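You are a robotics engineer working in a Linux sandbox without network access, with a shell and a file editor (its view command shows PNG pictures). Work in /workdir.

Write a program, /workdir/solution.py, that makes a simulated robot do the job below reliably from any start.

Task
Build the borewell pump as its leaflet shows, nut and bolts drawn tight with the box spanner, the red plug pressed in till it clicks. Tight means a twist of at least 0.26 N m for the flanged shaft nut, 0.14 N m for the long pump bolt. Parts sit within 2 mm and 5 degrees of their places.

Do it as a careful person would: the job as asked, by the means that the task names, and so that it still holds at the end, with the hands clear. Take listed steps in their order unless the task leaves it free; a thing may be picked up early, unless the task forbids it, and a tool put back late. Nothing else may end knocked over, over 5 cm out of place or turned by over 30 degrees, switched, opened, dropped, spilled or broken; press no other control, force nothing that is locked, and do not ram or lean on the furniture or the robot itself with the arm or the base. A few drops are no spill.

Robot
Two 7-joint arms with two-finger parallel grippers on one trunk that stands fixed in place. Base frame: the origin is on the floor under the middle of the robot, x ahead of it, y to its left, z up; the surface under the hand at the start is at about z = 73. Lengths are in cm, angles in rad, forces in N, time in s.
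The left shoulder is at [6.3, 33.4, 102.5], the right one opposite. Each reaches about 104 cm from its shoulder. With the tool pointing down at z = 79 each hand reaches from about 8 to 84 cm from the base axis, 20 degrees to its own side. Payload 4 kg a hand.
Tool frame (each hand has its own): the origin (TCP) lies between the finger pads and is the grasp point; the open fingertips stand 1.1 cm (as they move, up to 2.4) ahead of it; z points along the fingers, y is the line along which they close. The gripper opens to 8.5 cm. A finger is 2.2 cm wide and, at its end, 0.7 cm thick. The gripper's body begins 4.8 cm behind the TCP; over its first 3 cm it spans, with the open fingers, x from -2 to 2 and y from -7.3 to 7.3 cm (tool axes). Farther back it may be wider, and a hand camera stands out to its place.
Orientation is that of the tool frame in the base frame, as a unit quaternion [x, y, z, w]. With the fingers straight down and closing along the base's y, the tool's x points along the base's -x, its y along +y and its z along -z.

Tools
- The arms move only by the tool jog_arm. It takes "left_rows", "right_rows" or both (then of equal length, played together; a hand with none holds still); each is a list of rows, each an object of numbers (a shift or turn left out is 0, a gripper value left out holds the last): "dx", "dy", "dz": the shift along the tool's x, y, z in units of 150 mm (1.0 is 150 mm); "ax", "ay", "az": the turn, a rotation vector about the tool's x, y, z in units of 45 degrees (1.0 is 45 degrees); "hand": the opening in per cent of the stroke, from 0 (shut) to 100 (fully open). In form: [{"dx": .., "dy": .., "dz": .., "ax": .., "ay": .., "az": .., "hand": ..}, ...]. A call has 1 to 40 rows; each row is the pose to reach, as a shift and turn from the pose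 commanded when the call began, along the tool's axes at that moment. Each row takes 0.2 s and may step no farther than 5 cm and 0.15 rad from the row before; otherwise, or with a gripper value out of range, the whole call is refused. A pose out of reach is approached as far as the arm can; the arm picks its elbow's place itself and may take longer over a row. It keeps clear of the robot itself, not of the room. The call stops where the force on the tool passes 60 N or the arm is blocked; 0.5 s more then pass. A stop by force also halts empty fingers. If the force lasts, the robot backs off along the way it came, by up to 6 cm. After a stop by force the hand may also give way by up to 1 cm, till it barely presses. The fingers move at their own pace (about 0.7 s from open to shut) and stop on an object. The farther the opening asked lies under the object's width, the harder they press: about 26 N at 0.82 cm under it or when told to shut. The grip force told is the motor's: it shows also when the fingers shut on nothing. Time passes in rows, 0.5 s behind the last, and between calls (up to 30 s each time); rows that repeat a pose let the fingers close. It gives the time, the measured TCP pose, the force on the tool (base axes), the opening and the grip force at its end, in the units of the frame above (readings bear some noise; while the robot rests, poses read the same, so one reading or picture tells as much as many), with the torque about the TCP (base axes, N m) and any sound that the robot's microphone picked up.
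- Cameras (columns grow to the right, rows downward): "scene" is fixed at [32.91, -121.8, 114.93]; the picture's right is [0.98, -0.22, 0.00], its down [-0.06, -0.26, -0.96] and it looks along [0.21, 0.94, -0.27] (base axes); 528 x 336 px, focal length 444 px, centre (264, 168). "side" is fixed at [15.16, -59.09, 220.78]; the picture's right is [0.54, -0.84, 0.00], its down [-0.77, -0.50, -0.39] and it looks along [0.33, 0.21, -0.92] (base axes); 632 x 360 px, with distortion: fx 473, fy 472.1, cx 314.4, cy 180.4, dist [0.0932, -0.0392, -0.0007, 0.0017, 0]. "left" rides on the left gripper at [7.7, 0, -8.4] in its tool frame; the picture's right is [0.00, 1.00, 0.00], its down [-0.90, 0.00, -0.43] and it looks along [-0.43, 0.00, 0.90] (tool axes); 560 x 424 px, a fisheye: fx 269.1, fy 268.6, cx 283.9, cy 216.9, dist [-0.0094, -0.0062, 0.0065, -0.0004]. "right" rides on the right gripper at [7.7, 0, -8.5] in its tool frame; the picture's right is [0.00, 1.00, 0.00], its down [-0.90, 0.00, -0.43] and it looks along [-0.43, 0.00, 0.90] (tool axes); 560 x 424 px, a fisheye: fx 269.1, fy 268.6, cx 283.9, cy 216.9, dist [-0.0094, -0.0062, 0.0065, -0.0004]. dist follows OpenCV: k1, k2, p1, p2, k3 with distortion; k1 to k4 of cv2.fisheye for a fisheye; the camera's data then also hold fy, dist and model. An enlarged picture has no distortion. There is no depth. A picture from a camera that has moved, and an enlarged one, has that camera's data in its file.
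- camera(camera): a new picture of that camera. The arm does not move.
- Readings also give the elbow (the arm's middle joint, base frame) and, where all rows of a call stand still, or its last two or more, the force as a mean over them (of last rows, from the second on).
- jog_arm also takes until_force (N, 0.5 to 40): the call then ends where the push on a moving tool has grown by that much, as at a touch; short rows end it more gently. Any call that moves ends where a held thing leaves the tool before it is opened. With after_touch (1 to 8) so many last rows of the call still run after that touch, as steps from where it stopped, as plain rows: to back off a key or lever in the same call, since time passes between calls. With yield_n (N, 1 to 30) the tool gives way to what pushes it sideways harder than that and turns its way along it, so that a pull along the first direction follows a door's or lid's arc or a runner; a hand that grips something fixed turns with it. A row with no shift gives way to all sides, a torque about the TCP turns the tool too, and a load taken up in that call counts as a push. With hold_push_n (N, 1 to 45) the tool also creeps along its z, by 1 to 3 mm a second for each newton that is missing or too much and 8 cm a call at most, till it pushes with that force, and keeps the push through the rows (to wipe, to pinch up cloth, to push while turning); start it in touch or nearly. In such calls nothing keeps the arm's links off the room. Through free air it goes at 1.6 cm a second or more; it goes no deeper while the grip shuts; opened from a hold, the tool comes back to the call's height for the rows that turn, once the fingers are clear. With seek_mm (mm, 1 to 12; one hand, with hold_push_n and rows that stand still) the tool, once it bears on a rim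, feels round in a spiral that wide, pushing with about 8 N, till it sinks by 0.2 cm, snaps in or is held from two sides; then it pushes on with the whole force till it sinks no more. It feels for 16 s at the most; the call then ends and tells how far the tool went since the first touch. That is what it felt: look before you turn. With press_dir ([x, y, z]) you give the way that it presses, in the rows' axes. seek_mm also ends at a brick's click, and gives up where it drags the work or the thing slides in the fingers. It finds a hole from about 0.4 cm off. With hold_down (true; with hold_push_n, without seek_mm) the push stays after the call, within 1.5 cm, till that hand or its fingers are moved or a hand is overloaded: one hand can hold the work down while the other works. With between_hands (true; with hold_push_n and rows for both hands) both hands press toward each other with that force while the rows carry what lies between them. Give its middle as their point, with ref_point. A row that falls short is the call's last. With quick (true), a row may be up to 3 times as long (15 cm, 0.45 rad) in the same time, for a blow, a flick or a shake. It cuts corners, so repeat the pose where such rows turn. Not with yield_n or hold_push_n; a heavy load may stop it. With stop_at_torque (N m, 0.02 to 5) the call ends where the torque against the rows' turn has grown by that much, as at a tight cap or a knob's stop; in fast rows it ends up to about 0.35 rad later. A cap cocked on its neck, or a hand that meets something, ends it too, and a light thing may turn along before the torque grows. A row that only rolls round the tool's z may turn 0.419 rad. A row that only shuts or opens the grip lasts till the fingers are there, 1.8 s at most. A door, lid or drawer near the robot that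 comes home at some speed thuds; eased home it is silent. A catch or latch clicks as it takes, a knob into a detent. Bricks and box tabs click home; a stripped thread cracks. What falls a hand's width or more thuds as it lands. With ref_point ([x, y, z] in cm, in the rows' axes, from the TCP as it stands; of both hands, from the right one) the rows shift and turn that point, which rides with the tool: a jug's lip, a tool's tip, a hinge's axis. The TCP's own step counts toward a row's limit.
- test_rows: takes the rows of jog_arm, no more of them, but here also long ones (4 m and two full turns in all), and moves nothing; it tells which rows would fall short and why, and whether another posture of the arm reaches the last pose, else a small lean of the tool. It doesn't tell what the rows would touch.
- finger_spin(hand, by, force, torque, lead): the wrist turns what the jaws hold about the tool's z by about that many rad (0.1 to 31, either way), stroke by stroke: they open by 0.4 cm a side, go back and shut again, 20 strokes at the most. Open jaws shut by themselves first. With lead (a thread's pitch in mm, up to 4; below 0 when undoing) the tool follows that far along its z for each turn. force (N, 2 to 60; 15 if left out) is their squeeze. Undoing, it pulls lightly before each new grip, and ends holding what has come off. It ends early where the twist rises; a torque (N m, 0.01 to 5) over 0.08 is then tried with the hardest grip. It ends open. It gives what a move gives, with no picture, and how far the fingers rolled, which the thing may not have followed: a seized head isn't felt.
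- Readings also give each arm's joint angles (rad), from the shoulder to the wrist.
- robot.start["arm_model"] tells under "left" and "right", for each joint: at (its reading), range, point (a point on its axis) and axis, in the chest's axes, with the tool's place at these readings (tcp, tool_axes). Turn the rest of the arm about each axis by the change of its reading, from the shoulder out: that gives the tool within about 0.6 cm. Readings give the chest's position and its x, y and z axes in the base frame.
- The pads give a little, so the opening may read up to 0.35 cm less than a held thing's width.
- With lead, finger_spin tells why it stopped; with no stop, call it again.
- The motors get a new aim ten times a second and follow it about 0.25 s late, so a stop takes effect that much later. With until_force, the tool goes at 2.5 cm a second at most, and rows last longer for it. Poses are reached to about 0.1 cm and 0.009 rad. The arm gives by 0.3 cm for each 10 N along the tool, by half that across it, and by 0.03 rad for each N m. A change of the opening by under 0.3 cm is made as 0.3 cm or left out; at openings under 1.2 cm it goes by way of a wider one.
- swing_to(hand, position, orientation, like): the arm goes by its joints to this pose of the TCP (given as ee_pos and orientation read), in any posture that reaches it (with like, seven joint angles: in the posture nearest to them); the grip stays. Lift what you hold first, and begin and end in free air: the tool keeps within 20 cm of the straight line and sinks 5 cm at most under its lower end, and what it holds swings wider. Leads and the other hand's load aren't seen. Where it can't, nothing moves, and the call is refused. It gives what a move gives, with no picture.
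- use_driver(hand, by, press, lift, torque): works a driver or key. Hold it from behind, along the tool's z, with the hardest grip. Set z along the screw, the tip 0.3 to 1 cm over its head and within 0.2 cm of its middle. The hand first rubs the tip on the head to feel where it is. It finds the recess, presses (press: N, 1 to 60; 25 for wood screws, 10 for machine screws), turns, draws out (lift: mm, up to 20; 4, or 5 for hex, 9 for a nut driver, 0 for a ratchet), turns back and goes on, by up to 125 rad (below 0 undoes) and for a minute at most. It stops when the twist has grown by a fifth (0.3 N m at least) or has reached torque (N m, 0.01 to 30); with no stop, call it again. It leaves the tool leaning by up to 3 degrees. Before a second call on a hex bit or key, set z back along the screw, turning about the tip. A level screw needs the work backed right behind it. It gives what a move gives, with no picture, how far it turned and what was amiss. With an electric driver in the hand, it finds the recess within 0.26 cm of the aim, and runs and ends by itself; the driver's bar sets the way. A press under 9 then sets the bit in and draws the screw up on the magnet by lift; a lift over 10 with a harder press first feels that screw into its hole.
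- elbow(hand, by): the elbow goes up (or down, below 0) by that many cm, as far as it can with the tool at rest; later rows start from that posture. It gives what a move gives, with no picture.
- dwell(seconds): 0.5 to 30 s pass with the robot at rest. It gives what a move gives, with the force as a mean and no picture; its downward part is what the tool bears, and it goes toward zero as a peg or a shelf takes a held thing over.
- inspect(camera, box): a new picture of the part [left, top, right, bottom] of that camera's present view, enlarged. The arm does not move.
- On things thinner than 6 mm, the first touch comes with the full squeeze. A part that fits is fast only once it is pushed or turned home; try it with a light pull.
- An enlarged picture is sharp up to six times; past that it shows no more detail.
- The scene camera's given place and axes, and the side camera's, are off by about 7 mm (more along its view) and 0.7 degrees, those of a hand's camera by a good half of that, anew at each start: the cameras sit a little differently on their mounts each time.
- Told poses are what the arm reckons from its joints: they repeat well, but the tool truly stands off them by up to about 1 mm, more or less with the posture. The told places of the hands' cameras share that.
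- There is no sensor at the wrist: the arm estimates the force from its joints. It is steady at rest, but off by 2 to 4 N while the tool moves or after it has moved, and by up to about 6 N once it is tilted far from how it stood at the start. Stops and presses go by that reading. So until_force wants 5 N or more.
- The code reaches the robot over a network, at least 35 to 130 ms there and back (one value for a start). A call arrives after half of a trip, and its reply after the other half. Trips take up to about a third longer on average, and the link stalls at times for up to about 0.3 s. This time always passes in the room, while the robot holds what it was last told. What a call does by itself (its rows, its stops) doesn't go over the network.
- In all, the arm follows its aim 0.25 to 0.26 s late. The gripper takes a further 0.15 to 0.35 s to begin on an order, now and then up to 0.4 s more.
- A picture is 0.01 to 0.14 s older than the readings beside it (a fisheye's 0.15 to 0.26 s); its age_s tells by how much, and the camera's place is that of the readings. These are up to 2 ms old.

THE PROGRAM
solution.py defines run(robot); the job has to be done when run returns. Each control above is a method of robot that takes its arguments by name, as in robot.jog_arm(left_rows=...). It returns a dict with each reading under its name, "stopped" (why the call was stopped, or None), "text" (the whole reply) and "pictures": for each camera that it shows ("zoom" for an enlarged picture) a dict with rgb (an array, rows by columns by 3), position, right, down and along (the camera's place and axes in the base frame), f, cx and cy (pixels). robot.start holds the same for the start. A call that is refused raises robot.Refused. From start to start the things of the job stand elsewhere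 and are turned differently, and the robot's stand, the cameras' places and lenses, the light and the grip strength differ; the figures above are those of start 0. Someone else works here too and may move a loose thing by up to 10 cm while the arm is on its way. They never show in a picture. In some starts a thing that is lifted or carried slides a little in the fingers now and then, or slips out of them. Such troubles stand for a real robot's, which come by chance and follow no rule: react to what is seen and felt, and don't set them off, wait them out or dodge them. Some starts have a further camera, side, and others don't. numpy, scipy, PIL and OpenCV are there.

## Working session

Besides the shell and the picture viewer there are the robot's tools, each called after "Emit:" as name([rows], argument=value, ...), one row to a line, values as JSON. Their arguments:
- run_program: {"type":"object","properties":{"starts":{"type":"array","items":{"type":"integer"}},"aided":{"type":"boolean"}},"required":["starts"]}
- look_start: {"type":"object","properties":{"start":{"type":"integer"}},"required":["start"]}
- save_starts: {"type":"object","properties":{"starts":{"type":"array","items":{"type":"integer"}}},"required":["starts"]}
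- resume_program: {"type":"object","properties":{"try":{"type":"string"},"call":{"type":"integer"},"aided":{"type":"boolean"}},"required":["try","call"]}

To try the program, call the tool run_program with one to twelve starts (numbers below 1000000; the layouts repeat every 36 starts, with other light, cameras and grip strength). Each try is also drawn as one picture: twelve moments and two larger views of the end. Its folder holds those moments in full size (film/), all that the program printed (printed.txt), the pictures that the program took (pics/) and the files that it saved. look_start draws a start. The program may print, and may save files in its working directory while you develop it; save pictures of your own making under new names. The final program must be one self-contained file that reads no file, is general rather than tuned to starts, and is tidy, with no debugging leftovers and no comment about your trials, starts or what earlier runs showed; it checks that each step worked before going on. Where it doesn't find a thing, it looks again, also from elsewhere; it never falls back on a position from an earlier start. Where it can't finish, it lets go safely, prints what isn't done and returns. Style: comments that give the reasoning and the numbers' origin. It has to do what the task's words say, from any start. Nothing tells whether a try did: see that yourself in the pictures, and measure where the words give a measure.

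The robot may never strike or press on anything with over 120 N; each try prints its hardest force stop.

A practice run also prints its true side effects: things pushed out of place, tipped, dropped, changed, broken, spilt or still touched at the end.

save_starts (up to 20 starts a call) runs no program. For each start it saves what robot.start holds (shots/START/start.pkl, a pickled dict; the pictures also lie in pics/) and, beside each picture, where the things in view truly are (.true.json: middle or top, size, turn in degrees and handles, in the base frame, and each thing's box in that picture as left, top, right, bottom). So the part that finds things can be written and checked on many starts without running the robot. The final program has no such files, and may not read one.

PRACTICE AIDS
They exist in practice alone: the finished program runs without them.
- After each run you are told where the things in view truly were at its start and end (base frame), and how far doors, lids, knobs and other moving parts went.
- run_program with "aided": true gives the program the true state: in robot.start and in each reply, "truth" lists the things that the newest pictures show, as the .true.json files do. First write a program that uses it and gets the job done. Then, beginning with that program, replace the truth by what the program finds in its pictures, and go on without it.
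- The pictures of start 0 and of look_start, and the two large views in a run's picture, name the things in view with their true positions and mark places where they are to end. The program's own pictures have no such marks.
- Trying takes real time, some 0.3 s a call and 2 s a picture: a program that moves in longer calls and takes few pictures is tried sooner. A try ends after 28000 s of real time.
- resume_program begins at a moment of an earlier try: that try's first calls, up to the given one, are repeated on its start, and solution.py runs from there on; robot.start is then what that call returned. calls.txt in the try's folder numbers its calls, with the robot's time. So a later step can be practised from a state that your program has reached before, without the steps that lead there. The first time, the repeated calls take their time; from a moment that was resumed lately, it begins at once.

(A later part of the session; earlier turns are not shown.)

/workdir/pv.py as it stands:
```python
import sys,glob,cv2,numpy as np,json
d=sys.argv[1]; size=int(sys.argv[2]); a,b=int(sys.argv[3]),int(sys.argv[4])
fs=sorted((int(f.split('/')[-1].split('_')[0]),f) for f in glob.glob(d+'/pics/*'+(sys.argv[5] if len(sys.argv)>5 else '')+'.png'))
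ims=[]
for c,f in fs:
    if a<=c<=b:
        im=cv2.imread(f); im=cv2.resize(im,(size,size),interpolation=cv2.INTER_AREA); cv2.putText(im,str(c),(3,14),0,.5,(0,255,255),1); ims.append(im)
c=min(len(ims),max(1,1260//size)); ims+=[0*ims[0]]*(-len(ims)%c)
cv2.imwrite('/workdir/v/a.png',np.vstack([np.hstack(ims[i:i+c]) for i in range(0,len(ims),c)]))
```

```bash
cd /workdir && wc -l runs/085_start68/log.txt && cut -c1-170 runs/085_start68/log.txt | head -70; echo; grep -E "TEST|^==|SLIP|AGAIN" runs/084_start64/log.txt | cut -c1-120
```

```text
256 runs/085_start68/log.txt
resumed, off by [-8.53  -2.02   5.79   0.145 -0.503  1.788]
   plan spanner cost 0.6 lean -20 turn 160
  #772 examine SPANNER 0.33 d [ 0.91  0.69  0.07 -0.82  1.53 -1.9 ] sd [0.13 0.06 0.07 0.45 0.61 0.24]
  #776,780 trace spanner 0.41 tilt 0 mid [71.37 -5.71 79.01] low 1.18 axis [-0.  0.  1.]
   rough spanner 0.60 0.50 [ 74.8  -24.6   73.03] [ 78.551 -24.389  76.766] 133
   rough spanner 0.50 0.50 [ 76.8  -27.4   73.03] [ 78.551 -24.389  76.767] 133
   stock [('plug', 64.2, -37.0), ('span~', 78.6, -24.4)]
  #812,816 trace spanner 0.56 tilt 132 mid [ 78.58 -24.36  76.78] low 0.22 axis [-0.63 -0.4  -0.66]
   pinch right [ 74.654 -23.634  75.783] lean -10 at [ 63.289 -49.896]
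   missed 2.4 [0. 0. 0.]
  #826,830 trace spanner 0.56 tilt 131 mid [ 78.52 -24.39  76.81] low 0.26 axis [-0.63 -0.4  -0.66]
   pinch right [ 74.172 -22.995  76.161] lean -35 at [ 63.289 -49.896]
   missed 2.4 [0. 0. 0.]
  #840,844 trace spanner 0.55 tilt 131 mid [ 78.53 -24.37  76.74] low 0.21 axis [-0.63 -0.41 -0.66]
   pinch right [ 74.757 -23.956  75.717] lean 0 at [ 63.289 -49.896]
   TEST [ 0.11  1.02 -0.39  0.8   0.51  1.32  1.77] right hand would fall short: row 32, 33, 34, 35, 36, 37, 38, 39, 40 (row 32: joint 7 at its end (1 is at the shoulder)
   swung [-0.52  0.45  0.03  1.22 -0.01  1.46 -1.11] off 0.02
   missed 2.4 [0. 0. 0.]
   wound [-1.89  0.47 -1.52  2.14  0.06  0.84  1.25]
   swung [-0.57  0.47 -0.06  1.3  -0.4   1.21  1.25] off 0.00
   rough spanner 0.69 0.46 [ 75.   -25.    73.03] [ 78.487 -24.387  76.746] 132
   rough spanner 0.47 0.46 [ 76.6  -28.    73.03] [ 78.483 -24.39   76.753] 132
   stock [('plug', 64.2, -37.0)]
   rough spanner 0.70 0.51 [ 75.2  -25.2   73.03] [ 78.483 -24.359  76.695] 132
   rough spanner 0.21 0.51 [ 76.8  -28.2   73.03] [ 78.484 -24.359  76.694] 132
   stock [('plug', 64.2, -37.0)]
  #921,925 trace spanner 0.56 tilt 130 mid [ 78.49 -24.37  76.74] low 0.23 axis [-0.64 -0.42 -0.65]
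   pinch right [ 74.244 -23.3    75.721] lean 25 at [ 63.289 -49.896]
   TEST [ 0.31  1.    0.2   0.82 -0.01  1.26  2.  ] right hand would fall short: row 32, 33, 34, 35 (row 32: joint 7 at its end (1 is at the shoulder); short by 0.1 cm an
   swung [-0.47  0.47  0.1   1.29  0.36  1.2  -1.2 ] off 0.05
   missed 2.4 [0. 0. 0.]
  #941,945 trace spanner 0.56 tilt 130 mid [ 78.47 -24.37  76.71] low 0.23 axis [-0.64 -0.42 -0.64]
   pinch right [ 74.48  -23.76   75.785] lean -10 at [ 63.289 -49.896]
   missed 2.4 [0. 0. 0.]
  #955,959 trace spanner 0.55 tilt 130 mid [ 78.42 -24.4   76.68] low 0.22 axis [-0.64 -0.43 -0.64]
   pinch right [ 74.594 -24.065  75.719] lean 0 at [ 63.289 -49.896]
   TEST [-0.04  1.15 -0.96  0.79  1.02  1.48  1.6 ] right hand would fall short: row 28, 29, 30, 31 (row 28: joint 7 at its end (1 is at the shoulder); short by 0.0 cm an
   swung [-0.53  0.46  0.02  1.21 -0.01  1.47 -1.1 ] off 0.01
   missed 2.4 [0. 0. 0.]
   wound [-2.02  0.43 -1.5   2.14  0.    0.84  1.31]
   swung [-0.57  0.47 -0.06  1.29 -0.4   1.22  1.25] off 0.01
   rough spanner 0.50 0.48 [ 76.4  -27.4   73.03] [ 78.389 -24.422  76.676] 131
   rough spanner 0.46 0.48 [ 74.6  -24.4   73.03] [ 78.39  -24.421  76.676] 130
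   stock [('plug', 64.2, -37.0)]
   rough spanner 0.68 0.45 [ 74.8  -25.    73.03] [ 78.44  -24.402  76.576] 130
   rough spanner 0.57 0.45 [ 76.8  -27.8   73.03] [ 78.442 -24.401  76.574] 130
   stock [('plug', 64.2, -37.0)]
  #1036,1040 trace spanner 0.55 tilt 130 mid [ 78.4  -24.4   76.72] low 0.26 axis [-0.64 -0.43 -0.64]
   pinch right [ 73.738 -22.84   75.825] lean 50 at [ 63.289 -49.896]
   TEST [ 0.32  1.    0.24  0.83 -0.04  1.25  2.01] right hand would fall short: row 36, 37, 38, 39, 40 (row 36: joint 4 at its end (1 is at the shoulder); short by 0.3 c
   swung [-0.42  0.53  0.19  1.47  0.88  0.9  -1.57] off 0.03
   missed 2.4 [0. 0. 0.]
   wound [-0.51  1.28 -1.37  0.94  0.91  1.27  0.8 ]
   swung [-0.58  0.47 -0.07  1.29 -0.38  1.19  1.2 ] off 0.01
  #1063,1067 trace spanner 0.52 tilt 129 mid [ 78.36 -24.45  76.67] low 0.25 axis [-0.64 -0.44 -0.63]
   pinch right [ 73.875 -23.251  76.165] lean -35 at [ 63.289 -49.896]
   missed 2.4 [0. 0. 0.]
  #1077,1081 trace spanner 0.53 tilt 129 mid [ 78.34 -24.45  76.66] low 0.25 axis [-0.64 -0.44 -0.63]
   pinch right [ 74.02  -23.535  75.713] lean 25 at [ 63.289 -49.896]
   TEST [ 0.2   0.99 -0.1   0.82  0.25  1.28  1.88] right hand would fall short: row 32, 33, 34, 35 (row 32: joint 7 at its end (1 is at the shoulder); short by 0.1 cm an
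   swung [-0.47  0.47  0.11  1.3   0.36  1.19 -1.18] off 0.05
   missed 2.4 [0. 0. 0.]
   wound [-1.12  0.69 -1.41  1.76  0.36  1.    0.85]
   swung [-0.58  0.48 -0.07  1.29 -0.39  1.21  1.22] off 0.01
   rough spanner 0.65 0.48 [ 74.6  -24.6   73.03] [ 78.404 -24.343  76.625] 130
   rough spanner 0.34 0.48 [ 76.6  -27.4   73.03] [ 78.405 -24.342  76.624] 130
   stock [('plug', 64.2, -37.0)]
   rough spanner 0.51 0.47 [ 76.4  -27.4   73.03] [ 78.412 -24.346  76.632] 130
   rough spanner 0.46 0.47 [ 74.6  -24.4   73.03] [ 78.413 -24.346  76.633] 130
   stock [('plug', 64.2, -37.0)]

TEST release over lug
== first bolt at call 466 t 1245
   TEST [ 0.48  0.62  0.58  1.42 -0.34  1.2  -2.14] : row 25, 26, 27, 28, 29, 30, 31, 32, 33, 34, 35, 36, 37, 38, 39, 40
TEST release over lug
== second bolt at call 506 t 1482
   TEST [ 0.3   0.6   0.52  1.44 -0.3   1.17 -1.73]  fall short: row 25, 26, 27, 28, 29, 30, 31, 32, 33, 34, 35, 36, 37 
== tighten the first bolt at call 548 t 1555
== tighten the second bolt at call 637 t 1661
== spanner back after the bolts at call 654 t 1692
== plug at call 673 t 1726
== press the plug at call 677 t 1739
```

View /workdir/runs/085_start68/film.png

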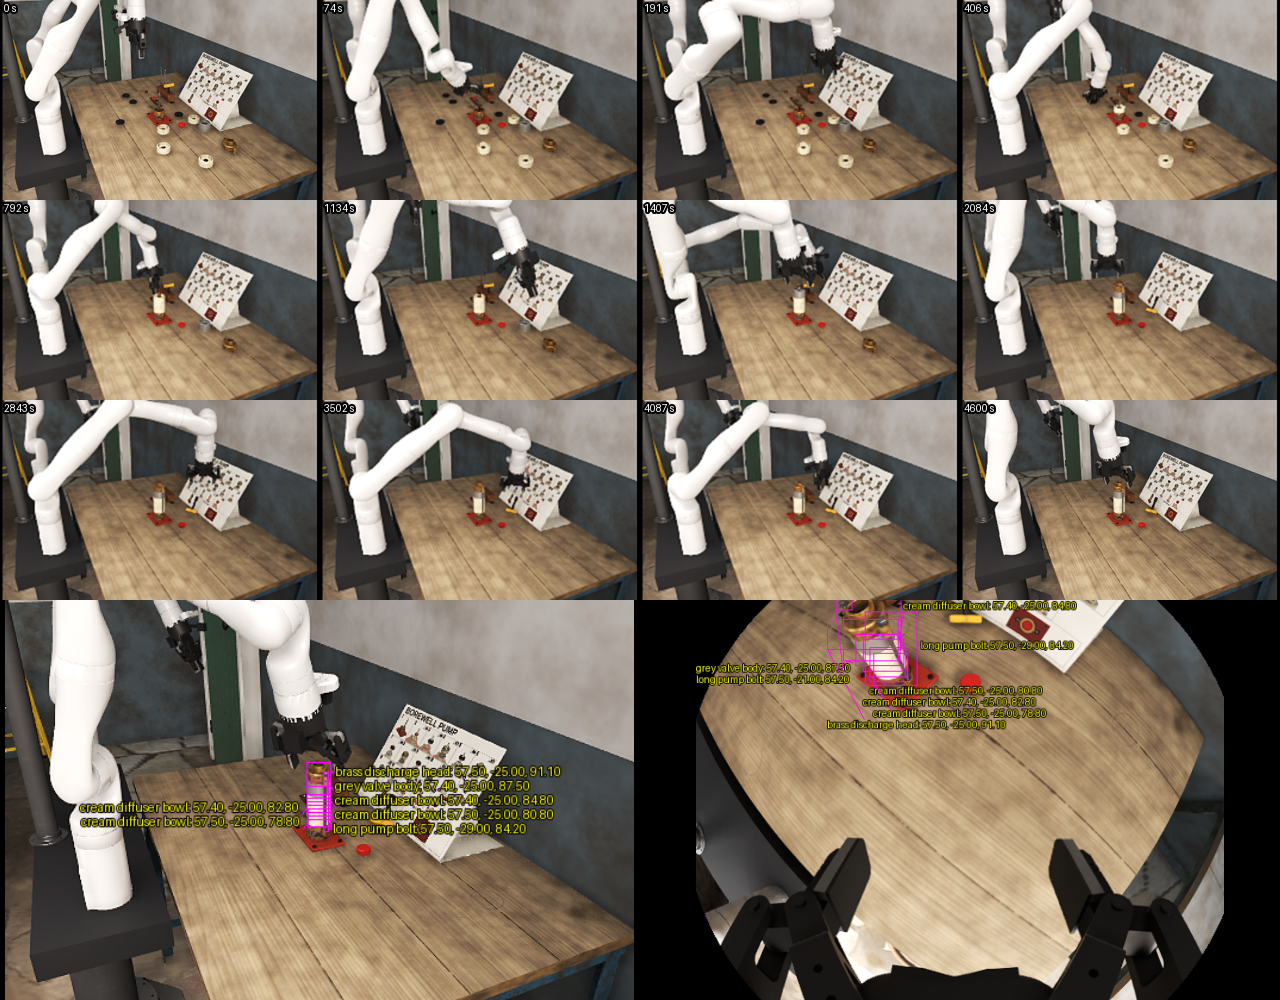

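```bash
cd /workdir && grep -n "missed" -B12 -A4 src/h_picker.py | cut -c1-150; cmp solution.py runs/083_start98/solution.py && echo "solution.py == tested file"; grep -nE "open\(|pickle|DBG|truth|imwrite|start [0-9]|trial|earlier run" solution.py; for d in $(ls -dv runs/083_*); do echo "${d##*start} late-camera $(awk '$4=="camera" && $1>80' $d/calls.txt | wc -l) spins $(grep -c finger_spin $d/calls.txt) swings $(grep -c swing_to $d/calls.txt)"; done
python3 pv.py runs/083_start103 90 95 1000 zoom && cp v/a.png v/c1.png; python3 pv.py runs/083_start106 90 95 1000 zoom && cp v/a.png v/c2.png; python3 -c "
import cv2,numpy as np
cv2.imwrite('v/a.png',np.vstack([cv2.imread('v/c1.png'),cv2.imread('v/c2.png')]))"
```

```text
162-        self.travel(grasp.moved(HOVER * UP), width + GAPE)
163-        self.move(grasp, 0.5, until_force=10)
164-        there = math.dist(self.pose.p, grasp.p) < 0.3
165-        if there and kind in (WASHER, BOLT) and not thing.perched:
166-            self.shift(-0.7 * UP, 0.1, until_force=6)  # These are so low that the fingertips have to touch the ground.
167-        # An opening 0.9 cm under the width gives the full squeeze.
168-        if there and abs(self.grip(max(width - 0.9, 0)) - width) < 0.3:
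169-            pose = self.pose.inv() @ thing.pose
170-            self.load = Thing(kind, pose.moved(-pose([0, 0, kind.floor]) * [0, 1, 0]))  # The jaws centre it.
171-            self.taken, self.held = thing, self.width
172-            self.room.things.remove(thing)
173-            return True
174:        print('   missed', self.width, self.pose.beyond(grasp)[:3])  # DBG
175-        self.shunned.append(grasp)
176-        thing.misses += 1
177-        self.grip(width + GAPE)
178-        self.shift(HOVER * UP)
solution.py == tested file
98 late-camera 7 spins 9 swings 36
99 late-camera 0 spins 9 swings 28
100 late-camera 0 spins 9 swings 21
102 late-camera 0 spins 9 swings 23
103 late-camera 7 spins 9 swings 20
104 late-camera 0 spins 9 swings 21
105 late-camera 0 spins 9 swings 22
106 late-camera 7 spins 9 swings 18
107 late-camera 0 spins 9 swings 16
133 late-camera 49 spins 9 swings 50
135 late-camera 0 spins 8 swings 26
136 late-camera 0 spins 9 swings 20
```

View /workdir/v/a.png

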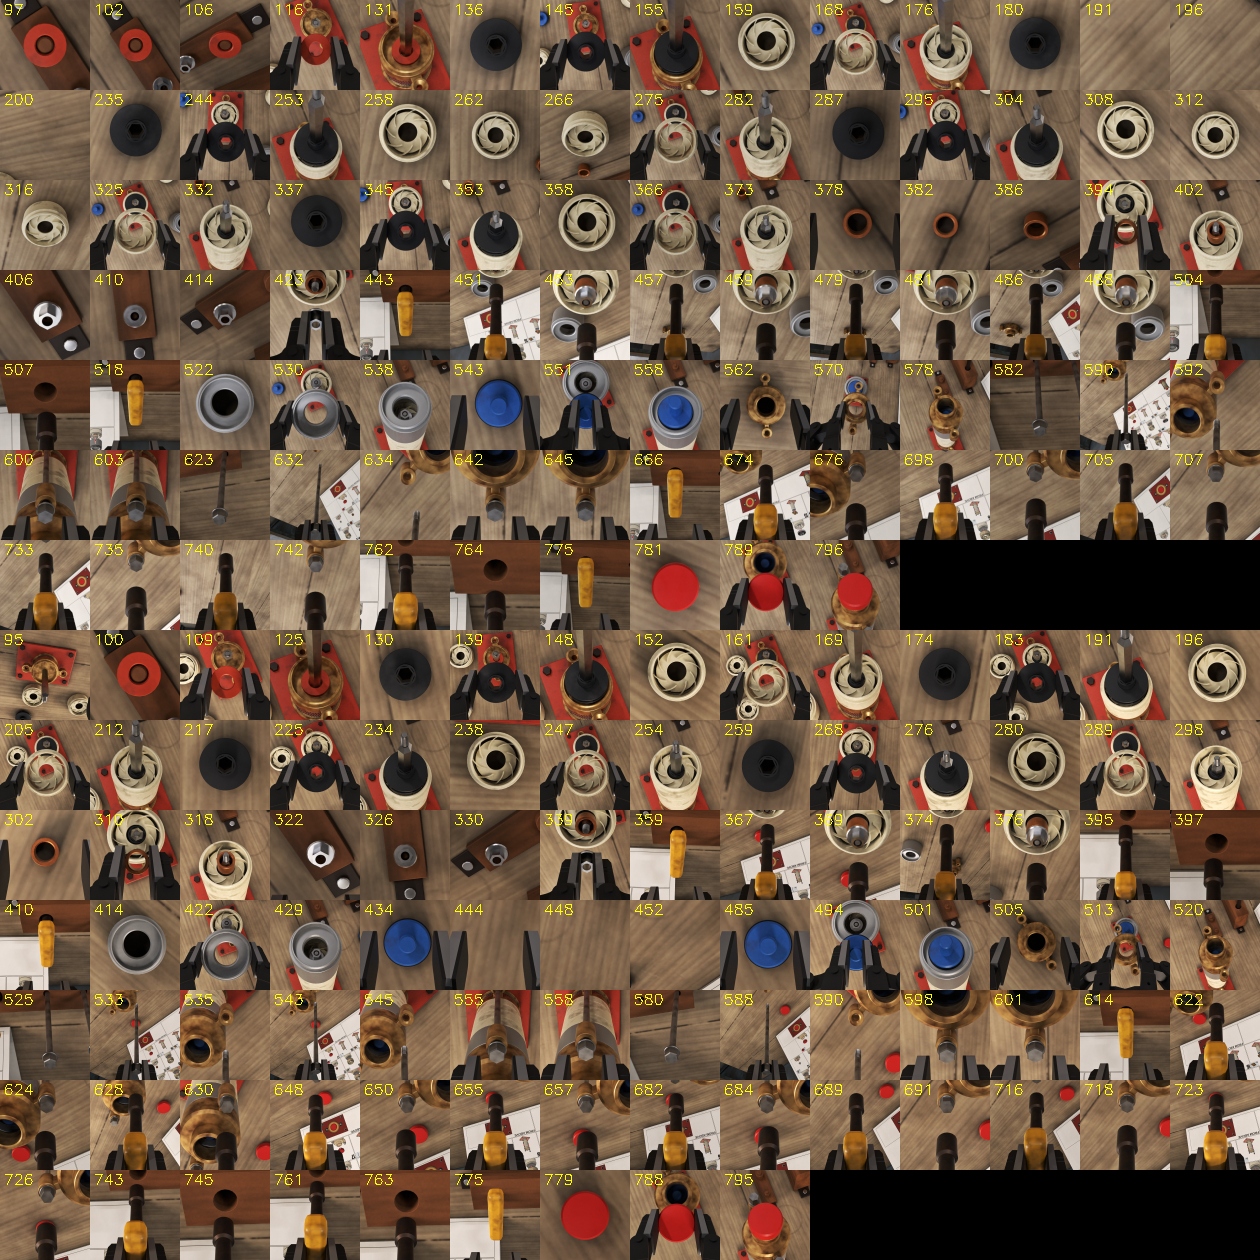

